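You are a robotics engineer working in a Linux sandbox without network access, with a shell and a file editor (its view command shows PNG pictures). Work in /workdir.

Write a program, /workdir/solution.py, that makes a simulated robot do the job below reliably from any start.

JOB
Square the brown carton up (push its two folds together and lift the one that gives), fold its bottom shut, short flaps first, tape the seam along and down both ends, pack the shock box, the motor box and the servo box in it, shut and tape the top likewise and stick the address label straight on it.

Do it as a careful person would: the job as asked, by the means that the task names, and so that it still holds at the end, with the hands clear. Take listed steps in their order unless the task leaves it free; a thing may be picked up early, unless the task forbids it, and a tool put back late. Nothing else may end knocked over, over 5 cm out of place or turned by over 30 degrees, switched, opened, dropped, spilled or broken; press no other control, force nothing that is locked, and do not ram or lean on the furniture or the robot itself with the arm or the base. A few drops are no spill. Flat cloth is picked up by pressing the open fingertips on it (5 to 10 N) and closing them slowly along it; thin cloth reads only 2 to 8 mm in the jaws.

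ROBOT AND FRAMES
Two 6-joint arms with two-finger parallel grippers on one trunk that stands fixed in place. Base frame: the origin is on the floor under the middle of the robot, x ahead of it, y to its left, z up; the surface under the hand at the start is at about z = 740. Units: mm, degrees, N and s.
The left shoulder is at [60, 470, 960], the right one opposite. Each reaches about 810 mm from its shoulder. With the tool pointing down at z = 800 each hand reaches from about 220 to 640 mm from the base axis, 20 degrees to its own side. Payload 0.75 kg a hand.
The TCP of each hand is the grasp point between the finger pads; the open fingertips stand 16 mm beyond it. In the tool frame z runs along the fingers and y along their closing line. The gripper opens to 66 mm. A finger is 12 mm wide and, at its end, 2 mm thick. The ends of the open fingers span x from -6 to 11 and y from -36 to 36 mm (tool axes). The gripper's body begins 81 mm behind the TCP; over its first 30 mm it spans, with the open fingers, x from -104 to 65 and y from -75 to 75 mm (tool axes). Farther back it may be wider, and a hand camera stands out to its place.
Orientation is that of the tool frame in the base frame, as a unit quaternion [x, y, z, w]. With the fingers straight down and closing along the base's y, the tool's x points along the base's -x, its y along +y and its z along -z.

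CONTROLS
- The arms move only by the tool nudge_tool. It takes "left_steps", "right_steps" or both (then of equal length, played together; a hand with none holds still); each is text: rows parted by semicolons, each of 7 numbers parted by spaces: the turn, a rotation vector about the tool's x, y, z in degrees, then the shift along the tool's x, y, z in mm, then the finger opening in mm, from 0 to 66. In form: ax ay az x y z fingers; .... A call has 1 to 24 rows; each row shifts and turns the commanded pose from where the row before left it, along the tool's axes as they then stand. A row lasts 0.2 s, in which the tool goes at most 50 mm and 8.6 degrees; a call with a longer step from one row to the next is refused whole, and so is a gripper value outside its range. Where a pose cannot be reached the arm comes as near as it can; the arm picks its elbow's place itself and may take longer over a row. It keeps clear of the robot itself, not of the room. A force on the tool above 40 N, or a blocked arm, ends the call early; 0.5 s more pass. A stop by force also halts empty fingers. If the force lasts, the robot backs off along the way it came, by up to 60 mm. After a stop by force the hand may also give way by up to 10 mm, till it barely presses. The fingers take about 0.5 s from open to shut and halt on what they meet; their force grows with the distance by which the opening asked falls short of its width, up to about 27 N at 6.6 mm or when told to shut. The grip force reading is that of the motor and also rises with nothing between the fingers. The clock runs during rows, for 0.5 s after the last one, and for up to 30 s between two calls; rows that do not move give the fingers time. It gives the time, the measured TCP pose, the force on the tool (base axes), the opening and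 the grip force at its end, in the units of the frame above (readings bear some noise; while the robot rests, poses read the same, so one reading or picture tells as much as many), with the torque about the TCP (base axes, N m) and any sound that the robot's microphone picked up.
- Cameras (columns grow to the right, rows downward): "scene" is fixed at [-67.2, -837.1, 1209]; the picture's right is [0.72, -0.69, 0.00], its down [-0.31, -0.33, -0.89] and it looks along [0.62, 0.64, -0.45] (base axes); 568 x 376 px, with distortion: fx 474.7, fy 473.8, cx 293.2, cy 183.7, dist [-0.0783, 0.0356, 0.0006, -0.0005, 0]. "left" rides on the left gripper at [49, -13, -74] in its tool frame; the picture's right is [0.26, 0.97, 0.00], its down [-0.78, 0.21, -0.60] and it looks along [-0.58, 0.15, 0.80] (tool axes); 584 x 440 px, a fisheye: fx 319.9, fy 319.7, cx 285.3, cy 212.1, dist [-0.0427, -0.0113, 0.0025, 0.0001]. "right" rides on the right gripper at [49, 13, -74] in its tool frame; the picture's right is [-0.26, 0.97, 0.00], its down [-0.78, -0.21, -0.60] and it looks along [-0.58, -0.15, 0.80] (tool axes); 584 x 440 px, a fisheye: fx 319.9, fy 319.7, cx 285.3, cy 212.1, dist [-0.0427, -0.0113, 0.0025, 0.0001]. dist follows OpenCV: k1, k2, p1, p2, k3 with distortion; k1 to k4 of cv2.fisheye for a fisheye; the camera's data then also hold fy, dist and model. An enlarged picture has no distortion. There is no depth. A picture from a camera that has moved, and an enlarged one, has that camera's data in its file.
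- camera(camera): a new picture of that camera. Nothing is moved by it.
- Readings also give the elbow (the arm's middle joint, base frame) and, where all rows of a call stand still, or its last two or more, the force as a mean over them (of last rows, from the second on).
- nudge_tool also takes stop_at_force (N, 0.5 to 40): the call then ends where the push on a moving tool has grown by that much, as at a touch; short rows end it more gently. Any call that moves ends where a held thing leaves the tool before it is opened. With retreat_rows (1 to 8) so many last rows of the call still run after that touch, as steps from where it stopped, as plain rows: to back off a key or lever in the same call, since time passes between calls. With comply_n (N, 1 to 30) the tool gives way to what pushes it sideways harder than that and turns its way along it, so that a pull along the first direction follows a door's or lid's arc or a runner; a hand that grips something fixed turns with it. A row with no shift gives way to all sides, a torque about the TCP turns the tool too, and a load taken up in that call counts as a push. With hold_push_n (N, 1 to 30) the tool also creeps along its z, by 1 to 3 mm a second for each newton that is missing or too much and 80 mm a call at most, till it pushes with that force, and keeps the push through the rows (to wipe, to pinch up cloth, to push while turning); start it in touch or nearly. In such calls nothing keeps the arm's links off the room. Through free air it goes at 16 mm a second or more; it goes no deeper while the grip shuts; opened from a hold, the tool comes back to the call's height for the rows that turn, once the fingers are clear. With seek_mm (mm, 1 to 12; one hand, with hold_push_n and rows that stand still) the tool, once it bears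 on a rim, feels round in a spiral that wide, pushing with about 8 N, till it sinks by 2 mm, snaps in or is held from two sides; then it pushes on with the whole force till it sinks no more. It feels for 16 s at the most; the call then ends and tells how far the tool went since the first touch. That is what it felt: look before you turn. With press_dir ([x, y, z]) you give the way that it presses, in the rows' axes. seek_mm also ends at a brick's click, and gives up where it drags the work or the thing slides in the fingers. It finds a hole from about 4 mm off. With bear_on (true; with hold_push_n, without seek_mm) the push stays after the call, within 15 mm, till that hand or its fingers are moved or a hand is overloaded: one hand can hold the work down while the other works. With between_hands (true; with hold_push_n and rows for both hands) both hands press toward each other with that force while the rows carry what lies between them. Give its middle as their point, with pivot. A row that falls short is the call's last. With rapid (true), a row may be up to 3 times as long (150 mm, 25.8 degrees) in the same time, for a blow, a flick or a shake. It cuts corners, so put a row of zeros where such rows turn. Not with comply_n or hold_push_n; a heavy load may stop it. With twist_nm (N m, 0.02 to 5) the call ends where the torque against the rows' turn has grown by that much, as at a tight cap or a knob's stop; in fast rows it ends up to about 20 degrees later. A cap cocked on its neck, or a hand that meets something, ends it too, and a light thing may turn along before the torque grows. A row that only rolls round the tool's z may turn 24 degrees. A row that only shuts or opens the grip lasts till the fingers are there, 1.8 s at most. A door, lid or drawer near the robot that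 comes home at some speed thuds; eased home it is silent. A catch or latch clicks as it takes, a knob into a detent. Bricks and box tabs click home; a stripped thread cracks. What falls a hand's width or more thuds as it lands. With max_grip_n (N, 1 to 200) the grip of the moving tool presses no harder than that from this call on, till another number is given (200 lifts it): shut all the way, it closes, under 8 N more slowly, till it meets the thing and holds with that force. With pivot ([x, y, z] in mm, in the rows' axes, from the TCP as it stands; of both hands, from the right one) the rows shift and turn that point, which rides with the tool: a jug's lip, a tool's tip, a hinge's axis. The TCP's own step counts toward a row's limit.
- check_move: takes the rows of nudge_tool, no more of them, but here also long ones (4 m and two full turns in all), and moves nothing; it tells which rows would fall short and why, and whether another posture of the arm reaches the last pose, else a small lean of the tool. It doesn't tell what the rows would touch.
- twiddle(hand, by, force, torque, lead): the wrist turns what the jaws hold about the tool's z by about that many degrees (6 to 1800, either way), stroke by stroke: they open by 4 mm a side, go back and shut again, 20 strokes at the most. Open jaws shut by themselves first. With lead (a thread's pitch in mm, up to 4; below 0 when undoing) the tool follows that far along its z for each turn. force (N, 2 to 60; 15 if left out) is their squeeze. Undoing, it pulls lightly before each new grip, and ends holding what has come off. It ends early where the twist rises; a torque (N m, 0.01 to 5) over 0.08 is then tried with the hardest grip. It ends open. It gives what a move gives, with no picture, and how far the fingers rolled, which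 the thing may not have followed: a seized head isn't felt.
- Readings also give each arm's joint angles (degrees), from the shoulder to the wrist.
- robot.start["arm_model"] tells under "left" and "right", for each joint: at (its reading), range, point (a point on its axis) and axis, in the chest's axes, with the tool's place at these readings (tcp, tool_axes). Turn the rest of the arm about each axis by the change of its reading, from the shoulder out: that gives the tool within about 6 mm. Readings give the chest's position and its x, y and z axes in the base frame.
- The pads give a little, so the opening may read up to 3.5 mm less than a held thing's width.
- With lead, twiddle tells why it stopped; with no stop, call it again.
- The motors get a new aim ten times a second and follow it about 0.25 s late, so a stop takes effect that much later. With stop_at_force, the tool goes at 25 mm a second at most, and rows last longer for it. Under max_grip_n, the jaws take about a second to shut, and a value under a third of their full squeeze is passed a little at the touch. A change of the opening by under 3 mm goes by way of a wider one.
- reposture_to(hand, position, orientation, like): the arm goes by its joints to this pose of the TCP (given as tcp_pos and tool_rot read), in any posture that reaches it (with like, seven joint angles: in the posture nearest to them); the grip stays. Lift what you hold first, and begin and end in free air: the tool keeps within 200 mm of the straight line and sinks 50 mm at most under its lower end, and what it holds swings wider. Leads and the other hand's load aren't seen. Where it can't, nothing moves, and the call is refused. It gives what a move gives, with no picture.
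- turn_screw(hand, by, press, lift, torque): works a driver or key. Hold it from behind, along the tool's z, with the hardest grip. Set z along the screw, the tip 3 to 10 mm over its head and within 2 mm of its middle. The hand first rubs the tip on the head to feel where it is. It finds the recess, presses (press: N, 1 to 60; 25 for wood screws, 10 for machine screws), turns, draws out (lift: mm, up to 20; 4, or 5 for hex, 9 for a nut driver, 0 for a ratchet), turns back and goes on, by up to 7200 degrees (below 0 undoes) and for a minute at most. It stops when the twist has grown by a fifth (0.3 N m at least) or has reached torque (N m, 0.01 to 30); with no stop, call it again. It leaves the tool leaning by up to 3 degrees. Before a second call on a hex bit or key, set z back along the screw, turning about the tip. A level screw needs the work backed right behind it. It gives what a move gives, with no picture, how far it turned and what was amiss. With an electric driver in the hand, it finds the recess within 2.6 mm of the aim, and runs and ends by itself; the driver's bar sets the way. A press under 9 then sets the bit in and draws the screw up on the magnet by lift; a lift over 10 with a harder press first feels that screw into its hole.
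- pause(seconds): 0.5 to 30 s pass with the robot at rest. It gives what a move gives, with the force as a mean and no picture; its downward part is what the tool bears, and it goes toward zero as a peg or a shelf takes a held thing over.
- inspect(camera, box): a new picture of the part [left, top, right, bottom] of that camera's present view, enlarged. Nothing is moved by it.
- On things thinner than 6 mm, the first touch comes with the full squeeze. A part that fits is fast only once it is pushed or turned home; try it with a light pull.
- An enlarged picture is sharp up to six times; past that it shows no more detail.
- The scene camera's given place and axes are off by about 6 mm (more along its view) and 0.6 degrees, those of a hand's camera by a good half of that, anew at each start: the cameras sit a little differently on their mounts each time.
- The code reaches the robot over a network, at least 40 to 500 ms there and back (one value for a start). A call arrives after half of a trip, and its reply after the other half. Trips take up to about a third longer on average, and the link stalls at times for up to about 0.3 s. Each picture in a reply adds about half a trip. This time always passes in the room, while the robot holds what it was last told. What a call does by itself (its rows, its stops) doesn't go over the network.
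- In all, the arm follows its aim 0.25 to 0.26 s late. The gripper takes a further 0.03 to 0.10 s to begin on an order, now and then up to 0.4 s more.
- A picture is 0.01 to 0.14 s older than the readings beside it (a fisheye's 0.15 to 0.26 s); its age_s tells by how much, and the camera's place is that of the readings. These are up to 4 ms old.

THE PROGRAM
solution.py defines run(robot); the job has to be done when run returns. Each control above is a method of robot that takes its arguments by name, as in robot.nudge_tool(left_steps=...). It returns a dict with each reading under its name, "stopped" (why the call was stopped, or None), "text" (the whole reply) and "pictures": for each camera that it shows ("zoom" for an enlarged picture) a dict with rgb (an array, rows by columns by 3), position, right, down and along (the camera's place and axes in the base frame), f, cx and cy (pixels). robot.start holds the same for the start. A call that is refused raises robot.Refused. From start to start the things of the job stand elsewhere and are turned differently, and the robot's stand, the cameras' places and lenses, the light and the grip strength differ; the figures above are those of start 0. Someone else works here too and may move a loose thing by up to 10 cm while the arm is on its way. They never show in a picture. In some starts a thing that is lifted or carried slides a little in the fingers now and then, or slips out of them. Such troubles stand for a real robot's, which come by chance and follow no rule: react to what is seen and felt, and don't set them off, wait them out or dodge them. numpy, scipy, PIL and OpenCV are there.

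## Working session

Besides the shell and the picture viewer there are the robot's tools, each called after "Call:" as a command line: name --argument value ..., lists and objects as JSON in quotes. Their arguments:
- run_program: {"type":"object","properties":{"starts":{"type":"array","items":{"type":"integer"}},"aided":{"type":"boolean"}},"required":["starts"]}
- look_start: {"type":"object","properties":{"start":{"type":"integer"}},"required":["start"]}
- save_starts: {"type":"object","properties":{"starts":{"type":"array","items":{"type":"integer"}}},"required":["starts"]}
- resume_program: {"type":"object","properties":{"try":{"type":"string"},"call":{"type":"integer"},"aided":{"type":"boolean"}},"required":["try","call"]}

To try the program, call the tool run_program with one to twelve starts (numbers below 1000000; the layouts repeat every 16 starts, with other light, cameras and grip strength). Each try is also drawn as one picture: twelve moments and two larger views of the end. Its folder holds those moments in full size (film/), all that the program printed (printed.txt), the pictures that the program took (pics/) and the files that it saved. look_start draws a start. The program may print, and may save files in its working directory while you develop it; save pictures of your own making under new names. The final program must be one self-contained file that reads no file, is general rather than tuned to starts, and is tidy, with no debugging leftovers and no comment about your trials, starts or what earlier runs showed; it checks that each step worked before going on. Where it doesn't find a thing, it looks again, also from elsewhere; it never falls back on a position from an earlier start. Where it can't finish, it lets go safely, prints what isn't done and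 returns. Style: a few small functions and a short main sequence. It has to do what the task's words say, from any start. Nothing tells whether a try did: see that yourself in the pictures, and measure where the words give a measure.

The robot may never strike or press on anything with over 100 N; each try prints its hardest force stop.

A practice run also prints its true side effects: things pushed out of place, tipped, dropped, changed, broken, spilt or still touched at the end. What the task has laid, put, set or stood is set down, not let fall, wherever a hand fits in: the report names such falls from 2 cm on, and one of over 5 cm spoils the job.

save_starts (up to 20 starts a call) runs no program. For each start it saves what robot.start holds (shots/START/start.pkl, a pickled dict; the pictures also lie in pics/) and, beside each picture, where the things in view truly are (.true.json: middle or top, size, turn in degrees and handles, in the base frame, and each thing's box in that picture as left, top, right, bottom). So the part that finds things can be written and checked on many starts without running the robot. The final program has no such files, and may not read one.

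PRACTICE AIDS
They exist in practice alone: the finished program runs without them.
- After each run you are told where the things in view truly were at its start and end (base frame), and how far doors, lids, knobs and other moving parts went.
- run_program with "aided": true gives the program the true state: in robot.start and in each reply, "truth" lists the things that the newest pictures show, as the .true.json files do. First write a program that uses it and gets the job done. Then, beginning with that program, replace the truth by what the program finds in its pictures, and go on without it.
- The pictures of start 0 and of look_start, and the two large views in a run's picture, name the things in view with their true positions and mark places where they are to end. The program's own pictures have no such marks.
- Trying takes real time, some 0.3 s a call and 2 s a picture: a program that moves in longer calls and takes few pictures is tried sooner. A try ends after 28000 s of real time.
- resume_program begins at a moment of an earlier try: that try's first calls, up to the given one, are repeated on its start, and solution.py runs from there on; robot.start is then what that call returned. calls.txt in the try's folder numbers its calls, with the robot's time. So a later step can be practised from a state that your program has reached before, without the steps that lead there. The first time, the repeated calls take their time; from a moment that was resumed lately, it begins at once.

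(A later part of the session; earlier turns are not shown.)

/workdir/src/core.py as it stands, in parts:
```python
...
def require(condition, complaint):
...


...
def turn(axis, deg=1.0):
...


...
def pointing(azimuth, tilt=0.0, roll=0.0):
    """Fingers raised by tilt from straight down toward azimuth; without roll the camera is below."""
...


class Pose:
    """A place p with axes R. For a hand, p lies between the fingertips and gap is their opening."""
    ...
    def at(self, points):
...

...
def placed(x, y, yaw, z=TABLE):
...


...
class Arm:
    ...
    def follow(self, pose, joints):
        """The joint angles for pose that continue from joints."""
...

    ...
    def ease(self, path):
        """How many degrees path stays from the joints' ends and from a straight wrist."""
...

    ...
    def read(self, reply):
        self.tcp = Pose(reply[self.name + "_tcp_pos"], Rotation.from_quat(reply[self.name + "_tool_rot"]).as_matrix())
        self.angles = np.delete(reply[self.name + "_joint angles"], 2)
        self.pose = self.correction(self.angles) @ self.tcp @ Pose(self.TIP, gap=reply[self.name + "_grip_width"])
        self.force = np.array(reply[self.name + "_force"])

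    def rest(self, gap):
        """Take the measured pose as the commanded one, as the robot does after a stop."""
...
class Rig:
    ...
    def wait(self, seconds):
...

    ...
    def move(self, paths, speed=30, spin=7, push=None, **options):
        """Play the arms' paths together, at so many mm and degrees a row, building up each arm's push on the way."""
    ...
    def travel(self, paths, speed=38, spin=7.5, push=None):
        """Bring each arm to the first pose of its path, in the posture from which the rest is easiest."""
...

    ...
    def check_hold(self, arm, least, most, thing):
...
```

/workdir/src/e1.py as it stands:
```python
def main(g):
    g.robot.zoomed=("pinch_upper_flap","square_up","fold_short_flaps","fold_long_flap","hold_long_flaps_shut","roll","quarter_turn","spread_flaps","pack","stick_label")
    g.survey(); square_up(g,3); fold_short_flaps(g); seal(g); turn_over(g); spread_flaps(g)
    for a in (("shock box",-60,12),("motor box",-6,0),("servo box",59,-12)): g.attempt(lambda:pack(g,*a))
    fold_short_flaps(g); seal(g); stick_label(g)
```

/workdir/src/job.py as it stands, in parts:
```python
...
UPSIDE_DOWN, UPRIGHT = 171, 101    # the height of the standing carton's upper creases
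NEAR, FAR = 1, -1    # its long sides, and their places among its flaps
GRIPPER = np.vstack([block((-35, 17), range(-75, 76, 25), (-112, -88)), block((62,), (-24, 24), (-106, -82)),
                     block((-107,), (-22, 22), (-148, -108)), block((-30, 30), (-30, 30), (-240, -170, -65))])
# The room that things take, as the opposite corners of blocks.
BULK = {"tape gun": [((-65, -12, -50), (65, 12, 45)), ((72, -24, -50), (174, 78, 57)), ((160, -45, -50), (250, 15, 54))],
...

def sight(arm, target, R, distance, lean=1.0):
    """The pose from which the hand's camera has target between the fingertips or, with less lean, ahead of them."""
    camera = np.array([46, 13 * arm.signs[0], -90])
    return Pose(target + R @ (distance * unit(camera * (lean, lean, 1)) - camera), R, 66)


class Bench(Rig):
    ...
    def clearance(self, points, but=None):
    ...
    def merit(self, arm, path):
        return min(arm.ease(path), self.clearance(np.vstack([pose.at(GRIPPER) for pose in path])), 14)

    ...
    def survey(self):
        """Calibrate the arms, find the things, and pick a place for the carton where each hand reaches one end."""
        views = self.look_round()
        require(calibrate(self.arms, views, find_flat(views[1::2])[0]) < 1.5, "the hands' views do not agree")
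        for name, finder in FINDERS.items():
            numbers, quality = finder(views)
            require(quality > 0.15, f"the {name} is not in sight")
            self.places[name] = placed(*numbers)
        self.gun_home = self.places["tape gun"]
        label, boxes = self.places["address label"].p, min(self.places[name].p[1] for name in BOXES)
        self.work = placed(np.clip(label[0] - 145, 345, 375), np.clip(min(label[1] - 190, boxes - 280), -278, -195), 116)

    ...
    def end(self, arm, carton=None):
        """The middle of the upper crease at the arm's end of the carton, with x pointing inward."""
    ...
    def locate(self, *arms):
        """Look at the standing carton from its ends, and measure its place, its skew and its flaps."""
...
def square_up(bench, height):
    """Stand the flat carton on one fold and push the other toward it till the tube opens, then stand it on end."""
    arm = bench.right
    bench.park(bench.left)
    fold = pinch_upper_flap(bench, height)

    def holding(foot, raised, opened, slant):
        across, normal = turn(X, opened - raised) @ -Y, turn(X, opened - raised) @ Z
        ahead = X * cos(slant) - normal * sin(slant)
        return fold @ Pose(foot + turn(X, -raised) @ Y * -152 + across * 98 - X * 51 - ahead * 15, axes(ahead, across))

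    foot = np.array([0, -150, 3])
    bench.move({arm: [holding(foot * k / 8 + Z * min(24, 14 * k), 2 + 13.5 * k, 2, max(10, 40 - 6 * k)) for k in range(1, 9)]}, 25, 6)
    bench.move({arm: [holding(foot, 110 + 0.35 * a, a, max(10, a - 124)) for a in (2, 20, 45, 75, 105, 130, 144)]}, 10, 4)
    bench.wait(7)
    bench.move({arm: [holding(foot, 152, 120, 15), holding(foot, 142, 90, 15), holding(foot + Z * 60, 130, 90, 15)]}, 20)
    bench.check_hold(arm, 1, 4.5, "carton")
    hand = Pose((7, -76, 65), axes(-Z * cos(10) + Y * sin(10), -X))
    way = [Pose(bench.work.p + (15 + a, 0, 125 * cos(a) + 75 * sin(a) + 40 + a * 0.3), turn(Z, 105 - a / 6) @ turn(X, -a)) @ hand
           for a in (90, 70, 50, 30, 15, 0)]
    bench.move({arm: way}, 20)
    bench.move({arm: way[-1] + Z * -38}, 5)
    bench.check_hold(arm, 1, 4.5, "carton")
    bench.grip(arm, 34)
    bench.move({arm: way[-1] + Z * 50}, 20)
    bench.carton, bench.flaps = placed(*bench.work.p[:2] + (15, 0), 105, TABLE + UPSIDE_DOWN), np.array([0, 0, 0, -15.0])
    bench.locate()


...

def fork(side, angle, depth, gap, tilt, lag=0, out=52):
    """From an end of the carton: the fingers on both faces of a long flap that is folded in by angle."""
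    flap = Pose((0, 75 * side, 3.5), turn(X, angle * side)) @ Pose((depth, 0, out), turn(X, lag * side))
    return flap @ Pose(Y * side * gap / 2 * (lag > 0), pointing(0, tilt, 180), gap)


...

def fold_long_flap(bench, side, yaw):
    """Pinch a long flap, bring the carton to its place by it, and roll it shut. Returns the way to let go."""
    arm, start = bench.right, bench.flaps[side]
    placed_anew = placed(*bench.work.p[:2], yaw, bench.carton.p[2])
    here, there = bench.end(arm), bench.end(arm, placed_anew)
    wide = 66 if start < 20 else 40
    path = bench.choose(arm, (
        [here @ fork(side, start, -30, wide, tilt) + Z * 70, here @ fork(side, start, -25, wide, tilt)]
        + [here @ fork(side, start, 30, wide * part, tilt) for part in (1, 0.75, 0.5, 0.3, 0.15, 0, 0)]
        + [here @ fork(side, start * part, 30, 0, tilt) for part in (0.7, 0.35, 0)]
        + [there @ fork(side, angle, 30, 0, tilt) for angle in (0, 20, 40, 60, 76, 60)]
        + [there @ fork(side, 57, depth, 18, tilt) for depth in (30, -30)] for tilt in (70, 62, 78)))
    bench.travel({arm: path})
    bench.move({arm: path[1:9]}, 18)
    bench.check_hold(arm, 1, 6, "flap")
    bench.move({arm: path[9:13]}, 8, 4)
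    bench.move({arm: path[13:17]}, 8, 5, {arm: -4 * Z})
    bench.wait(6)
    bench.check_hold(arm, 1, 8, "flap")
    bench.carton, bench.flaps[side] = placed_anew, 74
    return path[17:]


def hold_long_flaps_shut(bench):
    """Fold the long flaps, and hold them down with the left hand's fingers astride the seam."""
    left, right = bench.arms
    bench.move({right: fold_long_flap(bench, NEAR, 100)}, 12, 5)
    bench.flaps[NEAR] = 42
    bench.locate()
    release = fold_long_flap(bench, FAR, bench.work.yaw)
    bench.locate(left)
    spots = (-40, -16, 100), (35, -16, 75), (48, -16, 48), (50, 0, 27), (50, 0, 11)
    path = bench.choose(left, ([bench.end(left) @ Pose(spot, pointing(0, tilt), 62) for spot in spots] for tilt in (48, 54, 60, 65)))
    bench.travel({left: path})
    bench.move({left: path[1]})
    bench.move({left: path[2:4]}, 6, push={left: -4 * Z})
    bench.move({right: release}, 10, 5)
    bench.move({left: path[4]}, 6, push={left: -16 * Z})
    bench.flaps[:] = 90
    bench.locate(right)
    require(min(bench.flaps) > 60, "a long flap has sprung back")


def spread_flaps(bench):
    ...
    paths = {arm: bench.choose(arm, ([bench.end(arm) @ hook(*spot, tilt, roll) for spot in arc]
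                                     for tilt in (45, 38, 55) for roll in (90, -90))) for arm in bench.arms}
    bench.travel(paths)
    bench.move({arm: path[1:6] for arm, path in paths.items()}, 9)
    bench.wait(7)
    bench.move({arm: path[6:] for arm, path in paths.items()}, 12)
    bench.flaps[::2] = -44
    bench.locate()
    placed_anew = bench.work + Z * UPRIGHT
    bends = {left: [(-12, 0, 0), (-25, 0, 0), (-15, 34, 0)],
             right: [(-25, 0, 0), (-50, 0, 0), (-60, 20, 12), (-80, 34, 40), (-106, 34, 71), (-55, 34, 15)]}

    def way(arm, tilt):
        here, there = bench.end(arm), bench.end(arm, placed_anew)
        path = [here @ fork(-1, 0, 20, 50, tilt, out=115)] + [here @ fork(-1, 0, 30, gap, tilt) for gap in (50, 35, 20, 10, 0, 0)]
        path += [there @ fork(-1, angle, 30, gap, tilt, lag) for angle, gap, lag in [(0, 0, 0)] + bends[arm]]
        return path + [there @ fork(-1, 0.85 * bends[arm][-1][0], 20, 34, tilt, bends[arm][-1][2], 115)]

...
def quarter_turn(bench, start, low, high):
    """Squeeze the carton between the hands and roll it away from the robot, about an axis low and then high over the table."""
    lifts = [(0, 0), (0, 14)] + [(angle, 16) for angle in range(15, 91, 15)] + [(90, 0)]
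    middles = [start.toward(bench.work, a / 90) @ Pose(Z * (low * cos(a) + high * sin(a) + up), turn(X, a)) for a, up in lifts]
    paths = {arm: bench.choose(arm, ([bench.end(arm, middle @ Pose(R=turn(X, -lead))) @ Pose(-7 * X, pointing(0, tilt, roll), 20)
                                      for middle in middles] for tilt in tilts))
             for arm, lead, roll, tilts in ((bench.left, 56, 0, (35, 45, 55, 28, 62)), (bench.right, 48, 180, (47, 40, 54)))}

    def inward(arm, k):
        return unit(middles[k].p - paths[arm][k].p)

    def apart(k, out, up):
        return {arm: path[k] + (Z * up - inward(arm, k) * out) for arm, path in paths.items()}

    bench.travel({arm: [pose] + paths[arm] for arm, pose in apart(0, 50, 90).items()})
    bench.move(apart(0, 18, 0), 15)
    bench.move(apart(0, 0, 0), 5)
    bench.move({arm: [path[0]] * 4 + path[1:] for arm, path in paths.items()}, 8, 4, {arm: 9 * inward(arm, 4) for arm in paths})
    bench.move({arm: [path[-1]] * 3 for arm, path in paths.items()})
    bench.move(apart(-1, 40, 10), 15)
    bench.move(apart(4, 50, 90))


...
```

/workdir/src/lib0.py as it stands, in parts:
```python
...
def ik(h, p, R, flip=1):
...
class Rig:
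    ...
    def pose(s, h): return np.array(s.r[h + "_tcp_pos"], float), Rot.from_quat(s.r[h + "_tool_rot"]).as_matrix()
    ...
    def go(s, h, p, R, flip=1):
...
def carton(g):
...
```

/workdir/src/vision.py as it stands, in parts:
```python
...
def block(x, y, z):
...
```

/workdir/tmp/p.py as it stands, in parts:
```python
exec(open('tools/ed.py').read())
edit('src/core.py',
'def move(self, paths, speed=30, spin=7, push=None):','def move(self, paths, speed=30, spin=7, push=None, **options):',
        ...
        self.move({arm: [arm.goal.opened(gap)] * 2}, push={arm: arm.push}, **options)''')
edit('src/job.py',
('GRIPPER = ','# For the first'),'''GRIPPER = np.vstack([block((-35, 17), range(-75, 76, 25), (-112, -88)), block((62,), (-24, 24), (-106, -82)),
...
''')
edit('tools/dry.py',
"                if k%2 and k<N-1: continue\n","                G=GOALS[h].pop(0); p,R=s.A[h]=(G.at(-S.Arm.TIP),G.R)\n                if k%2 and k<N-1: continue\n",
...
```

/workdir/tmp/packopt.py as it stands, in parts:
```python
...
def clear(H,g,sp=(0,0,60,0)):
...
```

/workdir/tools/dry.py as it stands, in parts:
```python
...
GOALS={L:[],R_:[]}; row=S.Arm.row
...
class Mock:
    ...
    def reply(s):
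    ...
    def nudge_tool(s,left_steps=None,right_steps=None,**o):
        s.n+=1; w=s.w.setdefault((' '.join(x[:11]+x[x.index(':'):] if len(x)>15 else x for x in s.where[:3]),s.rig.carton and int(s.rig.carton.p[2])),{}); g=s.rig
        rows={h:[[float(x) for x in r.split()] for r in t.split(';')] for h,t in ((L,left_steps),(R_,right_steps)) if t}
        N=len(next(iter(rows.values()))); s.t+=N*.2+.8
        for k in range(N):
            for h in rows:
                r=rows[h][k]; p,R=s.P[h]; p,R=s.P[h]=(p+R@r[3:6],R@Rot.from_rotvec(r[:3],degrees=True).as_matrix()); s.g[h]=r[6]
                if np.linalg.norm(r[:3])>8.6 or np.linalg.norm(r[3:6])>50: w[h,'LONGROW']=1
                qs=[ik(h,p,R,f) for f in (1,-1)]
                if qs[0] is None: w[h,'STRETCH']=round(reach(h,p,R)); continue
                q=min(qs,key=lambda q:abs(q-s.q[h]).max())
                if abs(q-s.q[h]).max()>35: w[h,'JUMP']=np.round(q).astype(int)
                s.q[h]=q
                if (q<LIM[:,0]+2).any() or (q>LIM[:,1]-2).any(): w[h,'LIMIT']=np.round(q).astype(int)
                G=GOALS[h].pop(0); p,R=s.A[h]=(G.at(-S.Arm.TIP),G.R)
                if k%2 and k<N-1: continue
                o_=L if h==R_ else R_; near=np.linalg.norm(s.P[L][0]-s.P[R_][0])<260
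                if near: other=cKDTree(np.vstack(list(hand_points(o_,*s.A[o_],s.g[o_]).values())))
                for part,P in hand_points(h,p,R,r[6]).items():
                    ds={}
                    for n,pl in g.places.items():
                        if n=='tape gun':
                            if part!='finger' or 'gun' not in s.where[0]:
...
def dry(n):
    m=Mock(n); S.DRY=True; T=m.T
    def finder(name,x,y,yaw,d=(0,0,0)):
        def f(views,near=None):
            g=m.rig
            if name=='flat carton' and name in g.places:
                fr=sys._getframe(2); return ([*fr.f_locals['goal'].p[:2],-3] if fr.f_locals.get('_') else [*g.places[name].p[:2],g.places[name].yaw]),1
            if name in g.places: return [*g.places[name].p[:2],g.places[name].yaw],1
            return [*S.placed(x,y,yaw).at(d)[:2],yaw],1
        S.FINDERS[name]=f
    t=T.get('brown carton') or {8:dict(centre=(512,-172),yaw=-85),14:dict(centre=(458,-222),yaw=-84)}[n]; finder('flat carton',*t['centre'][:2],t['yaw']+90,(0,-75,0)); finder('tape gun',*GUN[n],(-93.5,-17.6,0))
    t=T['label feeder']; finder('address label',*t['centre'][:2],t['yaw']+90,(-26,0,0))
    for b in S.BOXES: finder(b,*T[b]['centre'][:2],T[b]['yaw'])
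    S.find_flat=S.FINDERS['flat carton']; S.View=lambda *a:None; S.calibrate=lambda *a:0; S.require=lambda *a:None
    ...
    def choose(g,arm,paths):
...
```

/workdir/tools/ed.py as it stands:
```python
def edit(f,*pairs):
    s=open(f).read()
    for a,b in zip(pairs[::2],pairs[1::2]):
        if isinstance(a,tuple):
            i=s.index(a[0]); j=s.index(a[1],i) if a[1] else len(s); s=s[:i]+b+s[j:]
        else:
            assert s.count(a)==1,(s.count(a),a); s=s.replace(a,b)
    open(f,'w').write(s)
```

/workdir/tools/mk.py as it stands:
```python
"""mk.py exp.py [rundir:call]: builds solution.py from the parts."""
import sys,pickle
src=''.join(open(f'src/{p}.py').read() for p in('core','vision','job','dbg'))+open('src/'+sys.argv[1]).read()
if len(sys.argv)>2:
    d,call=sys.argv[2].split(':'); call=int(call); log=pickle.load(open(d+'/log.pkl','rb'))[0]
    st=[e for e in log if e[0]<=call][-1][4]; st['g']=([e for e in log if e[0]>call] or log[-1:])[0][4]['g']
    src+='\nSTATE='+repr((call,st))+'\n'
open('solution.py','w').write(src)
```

```bash
cd /workdir && python3 - <<'E'
import sys; sys.path.insert(0,'tools')
from ed import edit
edit('tools/dry.py',
"""                qs=[ik(h,p,R,f) for f in (1,-1)]
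""","""                qs=[ik(h,p,R,f) for f in (1,-1)]; G=GOALS[h].pop(0)
""",
"G=GOALS[h].pop(0); p,R=s.A[h]","p,R=s.A[h]",
"m=Mock(n); S.DRY=True;","[v.clear() for v in GOALS.values()]; m=Mock(n); S.DRY=True;")
E
grep -n "def " src/e1_046.py src/e1_047.py src/e1_050.py | cut -c1-150; sed -n '/^def spread/,/^def [a-r]/p' src/e1_047.py | head -70
```

```text
src/e1_046.py:1:def end_of(g,B,arm): return B@placed(0,0,180*(arm is g.left),0)@Pose((-104,0,0))
src/e1_046.py:2:def on_short(angle,r,R,gap=0,y=0): return Pose((r*sin(angle)-4*cos(angle),y,r*cos(angle)+4*sin(angle)),R,gap)
src/e1_046.py:3:def fork(s,angle,depth,gap,tilt,lag=0,r=52):
src/e1_046.py:5:def best(arm,E,make,options):
src/e1_046.py:7:def carton(g):
src/e1_046.py:9:def hook(angle,r,gap,tilt,roll):
src/e1_046.py:11:def spread(g):
src/e1_046.py:24:def pack(g):
src/e1_046.py:40:def shut(g):
src/e1_046.py:68:def main(g):
src/e1_047.py:1:def end_of(g,B,arm): return B@placed(0,0,180*(arm is g.left),0)@Pose((-104,0,0))
src/e1_047.py:2:def on_short(angle,r,R,gap=0,y=0): return Pose((r*sin(angle)-4*cos(angle),y,r*cos(angle)+4*sin(angle)),R,gap)
src/e1_047.py:3:def fork(s,angle,depth,gap,tilt,lag=0,r=52):
src/e1_047.py:5:def best(arm,E,make,options):
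src/e1_047.py:8:def gun(W,u,z,lam,v=0):
src/e1_047.py:11:def gripof(gam): return Pose((42,0,-15.7),turn(Y,-gam))@Pose((3,0,-1.3),pointing(0,0,180),0)
src/e1_047.py:12:def tellgun(g,B):
src/e1_047.py:20:def carton(g):
src/e1_047.py:22:def main(g):
src/e1_050.py:1:def end_of(g,B,arm): return B@placed(0,0,180*(arm is g.left),0)@Pose((-104,0,0))
src/e1_050.py:2:def on_short(angle,r,R,gap=0,y=0): return Pose((r*sin(angle)-4*cos(angle),y,r*cos(angle)+4*sin(angle)),R,gap)
src/e1_050.py:3:def fork(s,angle,depth,gap,tilt,lag=0,r=52):
src/e1_050.py:5:def best(arm,E,make,options):
src/e1_050.py:8:def gun(W,u,z,lam,v=0):
src/e1_050.py:11:def gripof(gam): return Pose((42,0,-15.7),turn(Y,-gam))@Pose((3,0,-1.3),pointing(0,0,180),0)
src/e1_050.py:12:def tellgun(g,B):
src/e1_050.py:20:def carton(g):
src/e1_050.py:22:def until(g,arm,poses,sound,push):
src/e1_050.py:27:def main(g):
src/e1_050.py:53:    def way(o):
```

```bash
cd /workdir && sed -n 1,40p src/e1_046.py | cut -c1-260; sed -n '/^def spread/,/^def /p' src/e1_044.py | cut -c1-260 | head -30
```

```text
def end_of(g,B,arm): return B@placed(0,0,180*(arm is g.left),0)@Pose((-104,0,0))
def on_short(angle,r,R,gap=0,y=0): return Pose((r*sin(angle)-4*cos(angle),y,r*cos(angle)+4*sin(angle)),R,gap)
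def fork(s,angle,depth,gap,tilt,lag=0,r=52):
    return Pose((0,75*s,3.5),turn(X,angle*s))@Pose((depth,0,r),turn(X,lag*s))@Pose((0,s*gap/2*(lag>0),0),pointing(0,tilt,180),gap)
def best(arm,E,make,options):
    p=arm.easiest([[E@p for p in make(o)] for o in options]); print("ease",arm.name,round(arm.ease(p))); return p
def carton(g):
    pic(g); t=g.robot.truth["inside"]; return g.W if "DRY" in globals() else placed(*t["top"][:2],t["yaw"]+180,841)
def hook(angle,r,gap,tilt,roll):
    return Pose((r*sin(angle),0,r*cos(angle)),pointing(0,tilt,roll))@Pose((0,-np.sign(roll)*gap/2,0),gap=gap)
def spread(g):
    L,R=g.arms; B=placed(397,-175.5,116,841)
    g.move({a:Pose(a.goal.p+Z*110,turn(B.R@X,-35)@a.goal.R) for a in g.arms})
    l,r=[best(a,end_of(g,B,a),lambda o:[hook(22,65,66,*o)+Z*85]+[hook(*a,*o) for a in ((22,65,66),(0,58,66),(-25,55,50),(-50,54,30),(-80,53,30),(-40,54,30),(-20,110,30))],[(t,ro) for t in (45,38,55) for ro in (90,-90)]) for a in g.arms]
    g.travel({L:l,R:r}); g.move({L:l[:2],R:r[:2]},speed=12); g.move({L:l[2:6],R:r[2:6]},speed=8); g.robot.pause(seconds=7); g.move({L:l[6:],R:r[6:]},speed=12); zoom(g,B.p)
    B0=B; g.W=B=placed(375,-230,116,841); back=B0@B.inverse()
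    pinch=lambda t:[fork(1,0,30,50,t,r=115),fork(1,0,30,50,t)]+[fork(1,0,30,w,t) for w in (35,20,10,0,0)]+[fork(1,-25,30,0,t)]
    r=best(R,end_of(g,B,R),lambda t:pinch(t)+[fork(1,-15,30,34,t),fork(1,-15,20,34,t,r=115)],(42,50,58))
    l=best(L,end_of(g,B,L),lambda t:pinch(t)+[fork(1,a,30,w,t,lag) for a,w,lag in ((-50,0,0),(-60,20,12),(-80,34,40),(-108,34,73),(-55,34,15))]+[fork(1,-45,20,34,t,10,r=115)],(50,42,58))
    l0,r0=[back@p for p in l[:7]],[back@p for p in r[:7]]; g.travel({L:l0+l[6:],R:r0+r[6:]}); g.move({L:l0,R:r0},speed=12); zoom(g,B.p); g.move({L:l[6],R:r[6]},speed=8,spin=3); zoom(g,B.p)
    g.move({R:r[7:8],L:l[7:9]},speed=8,spin=5,push={R:-Z*6}); zoom(g,B.p); g.move({L:l[9:12]},speed=6,push={L:-Z*4}); g.robot.pause(seconds=7); zoom(g,B.p)
    g.move({L:l[12:]},speed=12); g.move({R:r[8:]},speed=12); zoom(g,B.p)
    g.travel({R:B@Pose((-20,0,140),pointing(-90),66),L:Pose((380,150,930),pointing(-60,10),66)}); pic(g,"right")
def pack(g):
    L,R=g.arms
    for name,x,lean in (("motor box",-6,0),("servo box",59,-12)):
        pic(g,"left"); t=g.robot.truth[name]; w,h=t["size"][1:]
        box=placed(*t["centre"][:2],t["yaw"],746+h); spot=placed(335,20,-60,740+h)
        hold=Pose((0,0,-h/2-8),pointing(0,15),66)
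        g.travel({L:box@hold+Z*90}); g.move({L:box@hold},speed=12); print(g.grip(L,0))
        hold=hold.opened(0)
        g.move({L:[box@hold+Z*80,spot@hold+Z*86]},speed=20); g.move({L:spot@hold},speed=10); g.grip(L,66); g.move({L:[L.goal+Z*80,Pose((330,220,930),pointing(-60,10),66)]})
        hold=Pose((-8,0,12-h),pointing(180,4),66)
        g.travel({R:spot@hold+Z*200}); pic(g,"right"); t=g.robot.truth[name]; box=spot if "DRY" in globals() else placed(*t["centre"][:2],t["yaw"],740+h)
        g.move({R:[box@hold+Z*60,box@hold]},speed=14); g.grip(R,0); hold=hold.opened(0)
        B=carton(g)+Z*-101
        put=lambda x,z,lean:B@Pose((x,-8,z),turn(Y,lean)@pointing(-90,4),0)
        z=8+12+w/2*sin(abs(lean)); way=[put(0,215,0),put(x*.8,130,lean),put(x,70,lean),put(x,z,lean)]
        g.move({R:[box@hold+Z*160,(box@hold+Z*220).toward(way[0],.2),way[0]]},speed=25); pic(g,"right"); g.robot.quiet=False; g.move({R:way},speed=12,spin=4); zoom(g,B.p+Z*100); pic(g,"right"); g.grip(R,w+9); g.robot.quiet=True; g.move({R:[p.opened(w+9) for p 
def shut(g):
def spread(g):
    L,R=g.arms; B=placed(397,-175.5,116,841)
    g.move({a:Pose(a.goal.p+Z*110,turn(B.R@X,-35)@a.goal.R) for a in g.arms})
    l,r=[best(a,end_of(g,B,a),lambda o:[hook(22,65,66,*o)+Z*85]+[hook(*a,*o) for a in ((22,65,66),(0,58,66),(-25,55,50),(-50,54,30),(-80,53,30),(-40,54,30),(-20,110,30))],[(t,ro) for t in (45,38,55) for ro in (90,-90)]) for a in g.arms]
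    g.travel({L:l,R:r}); g.move({L:l[:2],R:r[:2]},speed=12); g.move({L:l[2:6],R:r[2:6]},speed=8); g.robot.pause(seconds=7); g.move({L:l[6:],R:r[6:]},speed=12); zoom(g,B.p)
    B0=B; g.W=B=placed(375,-230,116,841); back=B0@B.inverse()
    pinch=lambda t:[fork(1,0,30,50,t,r=115),fork(1,0,30,50,t)]+[fork(1,0,30,w,t) for w in (35,20,10,0,0)]+[fork(1,-25,30,0,t)]
    r=best(R,end_of(g,B,R),lambda t:pinch(t)+[fork(1,-15,30,34,t),fork(1,-15,20,34,t,r=115)],(42,50,58))
    l=best(L,end_of(g,B,L),lambda t:pinch(t)+[fork(1,a,30,w,t,lag) for a,w,lag in ((-50,0,0),(-60,20,12),(-80,34,40),(-108,34,73),(-55,34,15))]+[fork(1,-45,20,34,t,10,r=115)],(50,42,58))
    l0,r0=[back@p for p in l[:7]],[back@p for p in r[:7]]; g.travel({L:l0+l[6:],R:r0+r[6:]}); g.move({L:l0,R:r0},speed=12); zoom(g,B.p); g.move({L:l[6],R:r[6]},speed=8,spin=3); zoom(g,B.p)
    g.move({R:r[7:8],L:l[7:9]},speed=8,spin=5,push={R:-Z*6}); zoom(g,B.p); g.move({L:l[9:12]},speed=6,push={L:-Z*4}); g.robot.pause(seconds=7); zoom(g,B.p)
    g.move({L:l[12:]},speed=12); g.move({R:r[8:]},speed=12); zoom(g,B.p)
    g.travel({R:B@Pose((-20,0,140),pointing(-90),66),L:Pose((380,150,930),pointing(-60,10),66)}); pic(g,"right")
def pack(g):
```

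View /workdir/tmp/top.jpg

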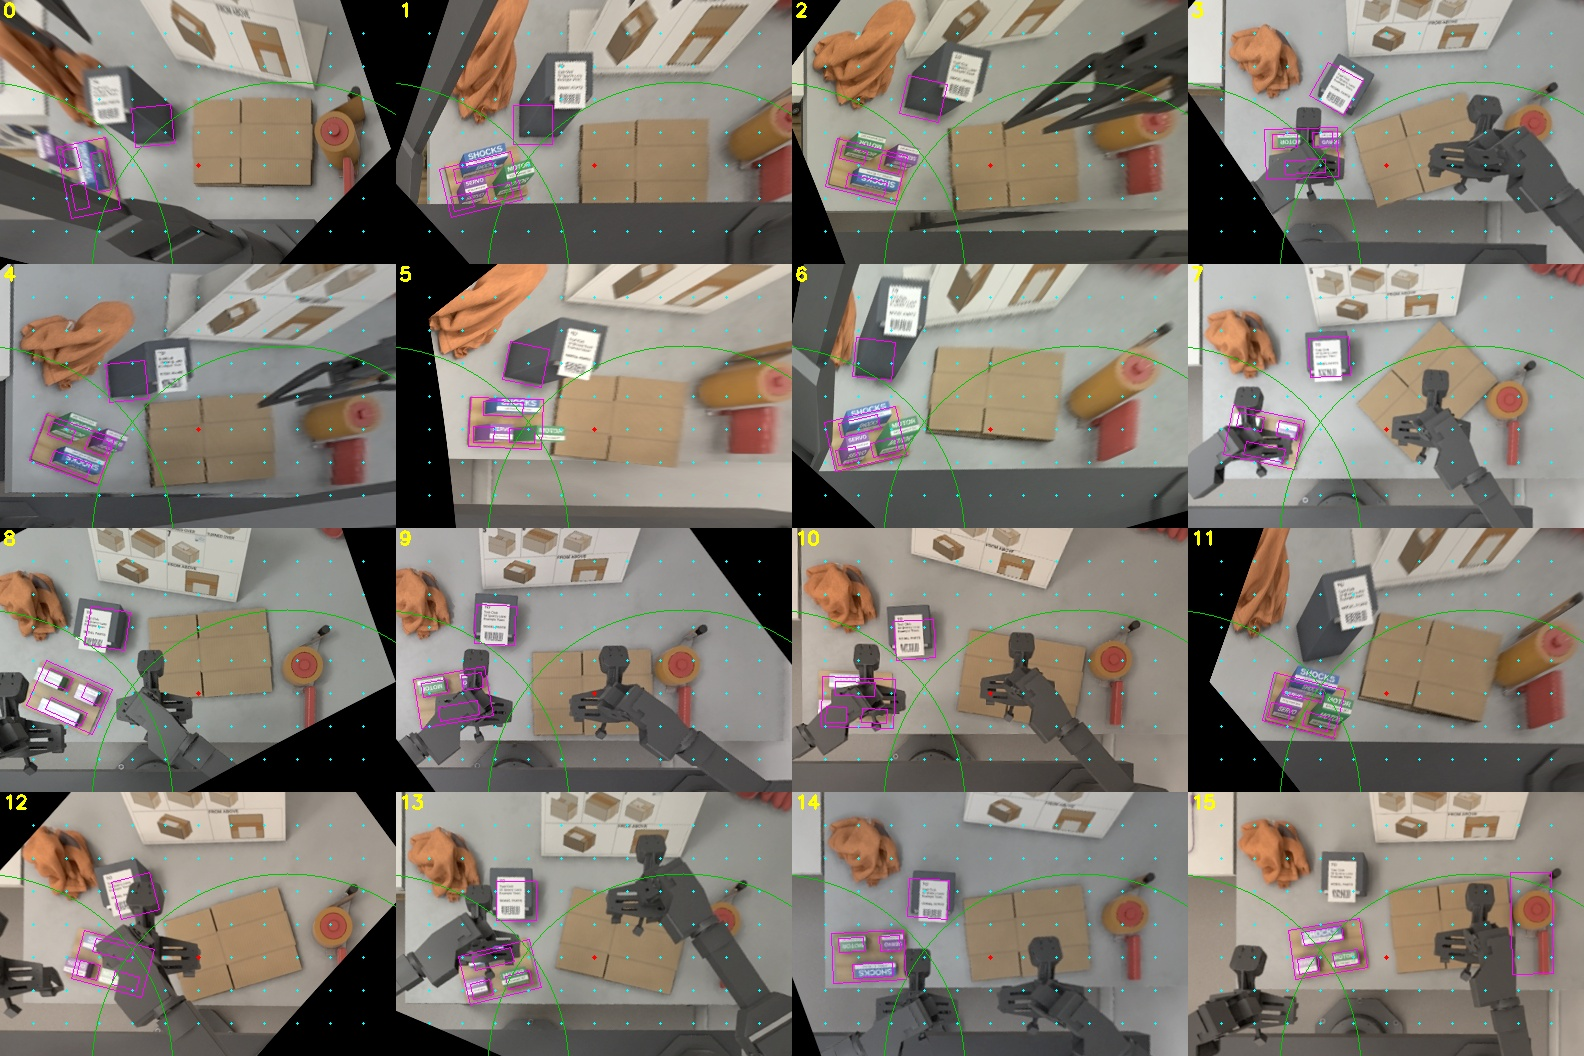

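```bash
cd /workdir && python3 - <<'E'
import sys; sys.path.insert(0,'tools')
from ed import edit
edit('src/job.py',
("def fold_long_flap(bench, side, yaw):","def hold_long_flaps_shut"),
'''def bend_long_flap(bench, side, yaw, angle, tilts):
    """Pinch a long flap, bring the carton to its place by it, and roll it in by angle. Returns the way to let go."""
    arm, start = bench.right, bench.flaps[side]
    placed_anew = placed(*bench.work.p[:2], yaw, bench.carton.p[2])
    here, there = bench.end(arm), bench.end(arm, placed_anew)

    def way(tilt):
        path = [here @ fork(side, start, (66 if start < 20 else 40) * part, tilt) for part in (1, 0.75, 0.5, 0.3, 0.15, 0, 0)]
        path += [here @ fork(side, start * part, 0, tilt) for part in (0.7, 0.35, 0)]
        path += [there @ fork(side, angle * part, 0, tilt) for part in (0, 0.25, 0.5, 0.75, 1, 0.8)]
        path += [there @ fork(side, angle * 0.75, 18, tilt) @ Pose(-back * Z, gap=18) for back in (0, 68)]
        return [path[0] + (Z * up - path[0].R[:, 2] * 62) for up in (50, 0)] + path

    path = bench.choose(arm, map(way, tilts))
    bench.travel({arm: path})
    bench.move({arm: path[1:9]}, 18)
    bench.check_hold(arm, 1, 6, "flap")
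    bench.move({arm: path[9:13]}, 8, 4)
    bench.move({arm: path[13:17]}, 8, 5, {arm: -4 * Z})
    bench.wait(6)
    bench.check_hold(arm, 1, 8, "flap")
    bench.carton, bench.flaps[side] = placed_anew, angle
    return path[17:]


''',
"fold_long_flap(bench, NEAR, 100)","bend_long_flap(bench, NEAR, 100, 76, (70, 62, 78))",
"fold_long_flap(bench, FAR, bench.work.yaw)","bend_long_flap(bench, FAR, bench.work.yaw, 76, (70, 62, 78))",
("def fork(side","def on_short"),
'''def fork(side, angle, gap, tilt):
    """From an end of the carton: the fingers on both faces of a long flap that is folded in by angle."""
    return Pose((0, 75 * side, 3.5), turn(X, angle * side)) @ Pose((30, 0, 52), pointing(0, tilt, 180), gap)


''',
("    placed_anew = bench.work + Z * UPRIGHT\n","    bench.locate()\n    require(bench.flaps[FAR] < -40"),
'''    release = bend_long_flap(bench, NEAR, bench.work.yaw, -22, (48, 42, 58))
    arc = (15, 130), (28, 60), (0, 55), (-30, 54), (-60, 53), (-85, 52), (-102, 52), (-45, 56), (-20, 130)
    path = bench.choose(left, ([bench.end(left) @ Pose((45, 75, 3.5) + turn(X, angle) @ Z * out, pointing(0, tilt, roll), 0)
                                for angle, out in arc] for tilt in (48, 40, 58, 66) for roll in (180, 0)))
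    bench.travel({left: path})
    bench.move({left: path[1:7]}, 8, push={left: -4 * Z})
    bench.wait(7)
    bench.move({left: path[7:]}, 12)
    bench.move({right: release}, 12)
    bench.flaps[1::2] = -9, -63
''',
"""        return min(arm.ease(path), self.clearance(np.vstack([pose.at(GRIPPER) for pose in path])), 14)""",
"""        points = np.vstack([pose.at(GRIPPER) for pose in path])
        return min(arm.ease(path), self.clearance(points), (points - TRUNK)[:, ::2].max(1).min(), 14)""",
"# The room that things take","TRUNK = 165, 0, 835    # the upper front edge of the robot's trunk\n# The room that things take",
)
E
python3 tools/mk.py e1.py && GAM=40 timeout 500 python3 tools/dry.py | cut -c1-330 | head -70
```

```text
0:W-257,1161s,475  1:W-205,1140s,462  2:W-195,1152s,470  3:W-278,1108s,449  4:W-195,590s,239 FAILED Traceback (most recent call last):
  File "/workdir/solution.py", line 1177, in run
    try: main(g)
         ~~~~^^^
  File "/workdir/solution.py", line 1185, in main
    for a in (("shock box",-60,12),("motor box",-6,0),("servo box",59,-12)): g.attempt(lambda:pack(g,*a))
                                                                             ~~~~~~~~~^^^^^^^^^^^^^^^^^^^
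  File "/workdir/solution.py", line 682, in attempt
    return step()
  File "/workdir/solution.py", line 1185, in <lambda>
    for a in (("shock box",-60,12),("motor box",-6,0),("servo box",59,-12)): g.attempt(lambda:pack(g,*a))
                                                                                              ~~~~^^^^^^
  File "/workdir/solution.py", line 1072, in pack
    bring_box_nearer(bench, name)
    ~~~~~~~~~~~~~~~~^^^^^^^^^^^^^
  File "/workdir/solution.py", line 1058, in bring_box_nearer
    spot = max(spots, key=merit)
ValueError: max() iterable argument is empty 5:W-262,1138s,462  6:W-195,1158s,471  7:W-220,1158s,471  8:W-195,1156s,470  9:W-195,1159s,471  10:W-195,1155s,471  11:W-270,1109s,450  12:W-261,1141s,464  13:W-253,1143s,464  14:W-202,1156s,471  15:W-278,1113s,451  
travel:286 look_round:614 survey:621 None | L/JUMP=[ 54 2 123 35 2 -59]@all;
quarter_tur:1012 turn_over:1021 911 | L/rail/platform=0:-3 1:-2;
quarter_tur:1013 turn_over:1021 911 | L/rail/platform=0:-1 1:-1;
quarter_tur:1014 turn_over:1021 911 | L/rail/platform=0:1 1:3; L/JUMP=[ 67 40 81 52 3 -40]@0;
quarter_tur:1017 turn_over:1021 911 | L/JUMP=[ 71 24 92 -35 9 40]@0,3,15;
quarter_turn:1001 turn_over:1022 0 | L/merit=0:-3 1:0;
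quarter_tur:1012 turn_over:1022 911 | L/rail/platform=0:-10 1:-8; L/motor/platform=0:-1; L/wrist/platform=0:-7;
quarter_tur:1013 turn_over:1022 911 | L/rail/platform=0:-8 1:-6; L/motor/platform=0:1; L/wrist/platform=0:-7;
quarter_tur:1014 turn_over:1022 911 | L/rail/platform=0:-3 1:0; L/motor/platform=0:4; L/wrist/platform=0:-3; L/JUMP=[ 69 42 85 6 -12 3]@0;
pack:1079 841 | R/rail/carton=-5@0,1,2,3,5,6,7,8,9,10,11,12,13,14,15; R/cam/carton=-3@0,1,2,3,5,6,7,8,9,10,11,12,13,14,15;
pack:1081 841 | R/rail/carton=-5@0,1,2,3,5,6,7,8,9,10,11,12,13,14,15; R/cam/carton=-3@0,1,2,3,5,6,7,8,9,10,11,12,13,14,15;
pack:1082 841 | R/rail/carton=-5@0,1,2,3,5,6,7,8,9,10,11,12,13,14,15; R/cam/carton=-3@0,1,2,3,5,6,7,8,9,10,11,12,13,14,15;
quarter_tur:1016 turn_over:1022 911 | R/housing/gun=3:5 8:7 13:5;
quarter_tur:1017 turn_over:1022 911 | L/JUMP=[ 69 31 84 -23 8 27]@3,11,15;
pinch_upper:729 square_up:749 None | L/finger/motor=5:2 15:-16; L/cam/motor=11:1;
pinch_upper:730 square_up:749 None | L/finger/motor=5:2 15:-16; L/cam/motor=11:1;
pinch_upper:741 square_up:749 None | L/finger/motor=5:2 15:-16; L/rail/hand=6:0 9:0; L/cam/motor=11:1;
pinch_upper:738 square_up:749 None | R/housing/hand=6:0 9:0;
pinch_upper:739 square_up:749 None | R/housing/hand=6:0 9:0;
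raising_gun:916 take_gun:923 0 | R/merit=6:3 9:3;
raising_gun:916 put_gun_back:978 0 | R/merit=6:3 9:3;
travel:286 park:668 pack:1074 841 | L/JUMP=[ 33 -8 112 -63 4 -61]@14;
stick_label:1093 0 | L/merit=15:1;
stick_label:1107 841 | L/LIMIT=[ 56 68 51 71 -37 33]@15;
```

```bash
cd /workdir && python3 - <<'E'
import sys; sys.path.insert(0,'tools')
from ed import edit
edit('src/job.py',
"""        self.work = placed(np.clip(label[0] - 145, 345, 375), np.clip(min(label[1] - 190, boxes - 280), -278, -195), 116)""",
"""        y = max(min(label[1] - 200, boxes - 280, -225), self.gun_home.p[1] + 268, -278)
        self.work = placed(np.clip(label[0] - 145, 360, 375), y, 116)""",
"    bench.move(apart(4, 50, 90))\n","    bench.travel({arm: [pose] for arm, pose in apart(4, 40, 100).items()})\n",
"""        points = np.vstack([pose.at(GRIPPER) for pose in path])
""","""        points = np.vstack([pose.at(gripper(pose.gap or 0)) for pose in path])
""",
("GRIPPER = np.vstack","TRUNK ="),"",
"def sight(arm",'''def gripper(gap):
    """Points on the hand's rail, camera, motor, wrist and finger roots."""
    return np.vstack([block((-35, 17), range(-75, 76, 25), (-112, -88)), block((62,), (-24, 24), (-106, -82)),
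                      block((-107,), (-22, 22), (-148, -108)), block((-30, 30), (-30, 30), (-240, -170)),
                      block((-30, 30), np.linspace(-1, 1, 5) * (24 + gap / 2), (-66,))])


def sight(arm''')
edit('src/core.py',
"""        self.force = np.array(reply[self.name + "_force"])
""","""        self.force = np.array(reply[self.name + "_force"])
        self.joints = self.follow(self.goal or self.pose, self.angles + self.offsets)
""")
E
python3 tools/mk.py e1.py && GAM=40 timeout 500 python3 tools/dry.py | cut -c1-330 | grep -v "^pack:" | head -70
```

```text
0:W-267,1167s,475  1:W-225,1143s,462  2:W-225,1171s,473  3:W-278,1117s,450  4:W-225,1180s,475  5:W-262,1146s,462  6:W-210,1167s,471  7:W-230,1177s,474  8:W-225,1175s,474  9:W-193,1167s,471  10:W-225,1176s,475  11:W-270,1112s,450  12:W-261,1147s,464  13:W-253,1148s,464  14:W-225,1172s,473  15:W-278,1122s,452  
travel:287 look_round:620 survey:627 None | L/JUMP=[ 54 2 123 35 2 -59]@all;
quarter_tur:1019 turn_over:1028 911 | L/rail/platform=0:6 1:5;
quarter_tur:1020 turn_over:1028 911 | L/rail/platform=0:8 1:7;
quarter_tur:1019 turn_over:1029 911 | L/rail/platform=0:-1 1:0;
quarter_tur:1020 turn_over:1029 911 | L/rail/platform=0:1 1:4;
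quarter_tur:1021 turn_over:1029 911 | L/rail/platform=0:7;
quarter_tur:1023 turn_over:1029 911 | R/housing/gun=2:6 3:5 13:5;
travel:287 find:645 stick_label:1097 841 | L/JUMP=[ 47 13 89 -74 4 -62]@4,10;
pinch_upper:745 square_up:756 None | R/housing/hand=6:0 9:0;
pinch_upper:746 square_up:756 None | R/housing/hand=6:0 9:0;
pinch_upper:748 square_up:756 None | L/rail/hand=6:0 9:0; L/cam/motor=11:1; L/LIMIT=[ 69 69 44 -28 36 44]@15; L/finger/motor=15:-3;
raising_gun:923 take_gun:930 0 | R/merit=6:3 9:3;
raising_gun:923 put_gun_back:985 0 | R/merit=6:3 9:3;
travel:287 quarter_tur:1018 turn_over:1028 911 | L/JUMP=[ 62 18 88 -105 3 -18]@7;
pinch_upper:736 square_up:756 None | L/cam/motor=11:1; L/finger/motor=15:-3;
pinch_upper:737 square_up:756 None | L/cam/motor=11:1; L/finger/motor=15:-3; L/LIMIT=[ 69 69 44 -28 36 44]@15;
pressing:702 pinch_upper_flap:727 0 | L/merit=15:2;
stick_label:1100 0 | L/merit=15:1;
stick_label:1114 841 | L/LIMIT=[ 56 68 51 71 -37 33]@15;
```

Call:
run_program --starts '[2]' --aided true

```text
start 2: the program ran to its end; ended at 113 s after 65 calls; force stops 0; side effects: parcel left bottom is still touched; parcel back bottom is still touched; picture: runs/054_start2/film.png
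truly, at the start (base frame, mm): brown carton middle [383.0, -174.0, 742.0], turned -86.0 degrees; shock box middle [338.0, 175.0, 758.0], turned 76.0 degrees; brown carton inside top [338.0, -178.0, 818.0], turned -86.0 degrees; motor box middle [430.0, 214.0, 767.0], turned 76.0 degrees; servo box middle [402.0, 101.0, 762.0], turned 76.0 degrees; address label middle [575.0, 7.0, 815.0], turned -103.0 degrees; spares board middle [381.0, 175.0, 743.0], turned 76.0 degrees; brown carton left bottom flap middle [296.0, -151.0, 748.0], turned to 0.0 degrees (shut 90.0, open 0.0); brown carton left wall middle [380.0, -144.0, 748.0], turned to 2.0 degrees (shut 90.0, open 0.0); brown carton front bottom flap middle [294.0, -181.0, 742.0], turned to 0.0 degrees (shut 90.0, open 0.0); brown carton left top flap middle [465.0, -138.0, 748.0], turned to 0.0 degrees (shut 90.0, open 0.0); brown carton back bottom flap middle [306.0, -331.0, 751.0], turned to 0.0 degrees (shut 90.0, open 0.0); brown carton front top flap middle [471.0, -167.0, 742.0], turned to 0.0 degrees (shut 90.0, open 0.0); brown carton back wall middle [394.0, -324.0, 751.0], turned to 178.0 degrees (shut 90.0, open 0.0); label feeder middle [600.0, 1.0, 777.0], turned -103.0 degrees; brown carton back top flap middle [483.0, -317.0, 751.0], turned to 0.0 degrees (shut 90.0, open 0.0)
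truly, at the end (base frame, mm): brown carton middle [469.0, -173.0, 742.0], turned -83.0 degrees; shock box middle [338.0, 175.0, 758.0], turned 76.0 degrees; brown carton inside top [425.0, -179.0, 818.0], turned -83.0 degrees; motor box middle [430.0, 214.0, 767.0], turned 76.0 degrees; servo box middle [402.0, 101.0, 762.0], turned 76.0 degrees; address label middle [575.0, 7.0, 815.0], turned -103.0 degrees; brown carton back bottom flap middle [401.0, -333.0, 764.0], turned to -19.9 degrees (shut 90.0, open 0.0); brown carton right bottom flap middle [407.0, -363.0, 744.0], turned to -0.0 degrees (shut 90.0, open 0.0); brown carton left bottom flap middle [381.0, -154.0, 748.0], turned to 0.3 degrees (shut 90.0, open 0.0); brown carton front bottom flap middle [381.0, -184.0, 742.0], turned to 0.0 degrees (shut 90.0, open 0.0); brown carton back wall middle [487.0, -322.0, 751.0], turned to 178.0 degrees (shut 90.0, open 0.0); brown carton left wall middle [465.0, -144.0, 748.0], turned to 2.0 degrees (shut 90.0, open 0.0); brown carton back top flap middle [575.0, -311.0, 751.0], turned to 0.1 degrees (shut 90.0, open 0.0); brown carton left top flap middle [549.0, -133.0, 748.0], turned to 0.0 degrees (shut 90.0, open 0.0); brown carton front top flap middle [557.0, -163.0, 742.0], turned to 0.0 degrees (shut 90.0, open 0.0); red tape gun middle [443.0, -558.0, 769.0], turned 3.0 degrees
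truly, parts that move: brown carton left bottom flap turns from 90 (shut) to 0 (open) degrees: 0 at the start, 0 to 0.7 on the way, 0.3 at the end; brown carton left wall turns from 90 (shut) to 0 (open) degrees: 2 at the start, 2 to 10.5 on the way, 2 at the end; brown carton front bottom flap turns from 90 (shut) to 0 (open) degrees: 0 at the start, -0.2 to 0.1 on the way, 0 at the end; brown carton left top flap turns from 90 (shut) to 0 (open) degrees: 0 at the start, 0 to 0 on the way, 0 at the end; brown carton back bottom flap turns from 90 (shut) to 0 (open) degrees: 0 at the start, -24.3 to 0 on the way, -19.9 at the end; brown carton front top flap turns from 90 (shut) to 0 (open) degrees: 0 at the start, 0 to 0.1 on the way, 0 at the end; brown carton back wall turns from 90 (shut) to 0 (open) degrees: 178 at the start, 169.6 to 178 on the way, 178 at the end; brown carton back top flap turns from 90 (shut) to 0 (open) degrees: 0 at the start, 0 to 0.1 on the way, 0.1 at the end
```

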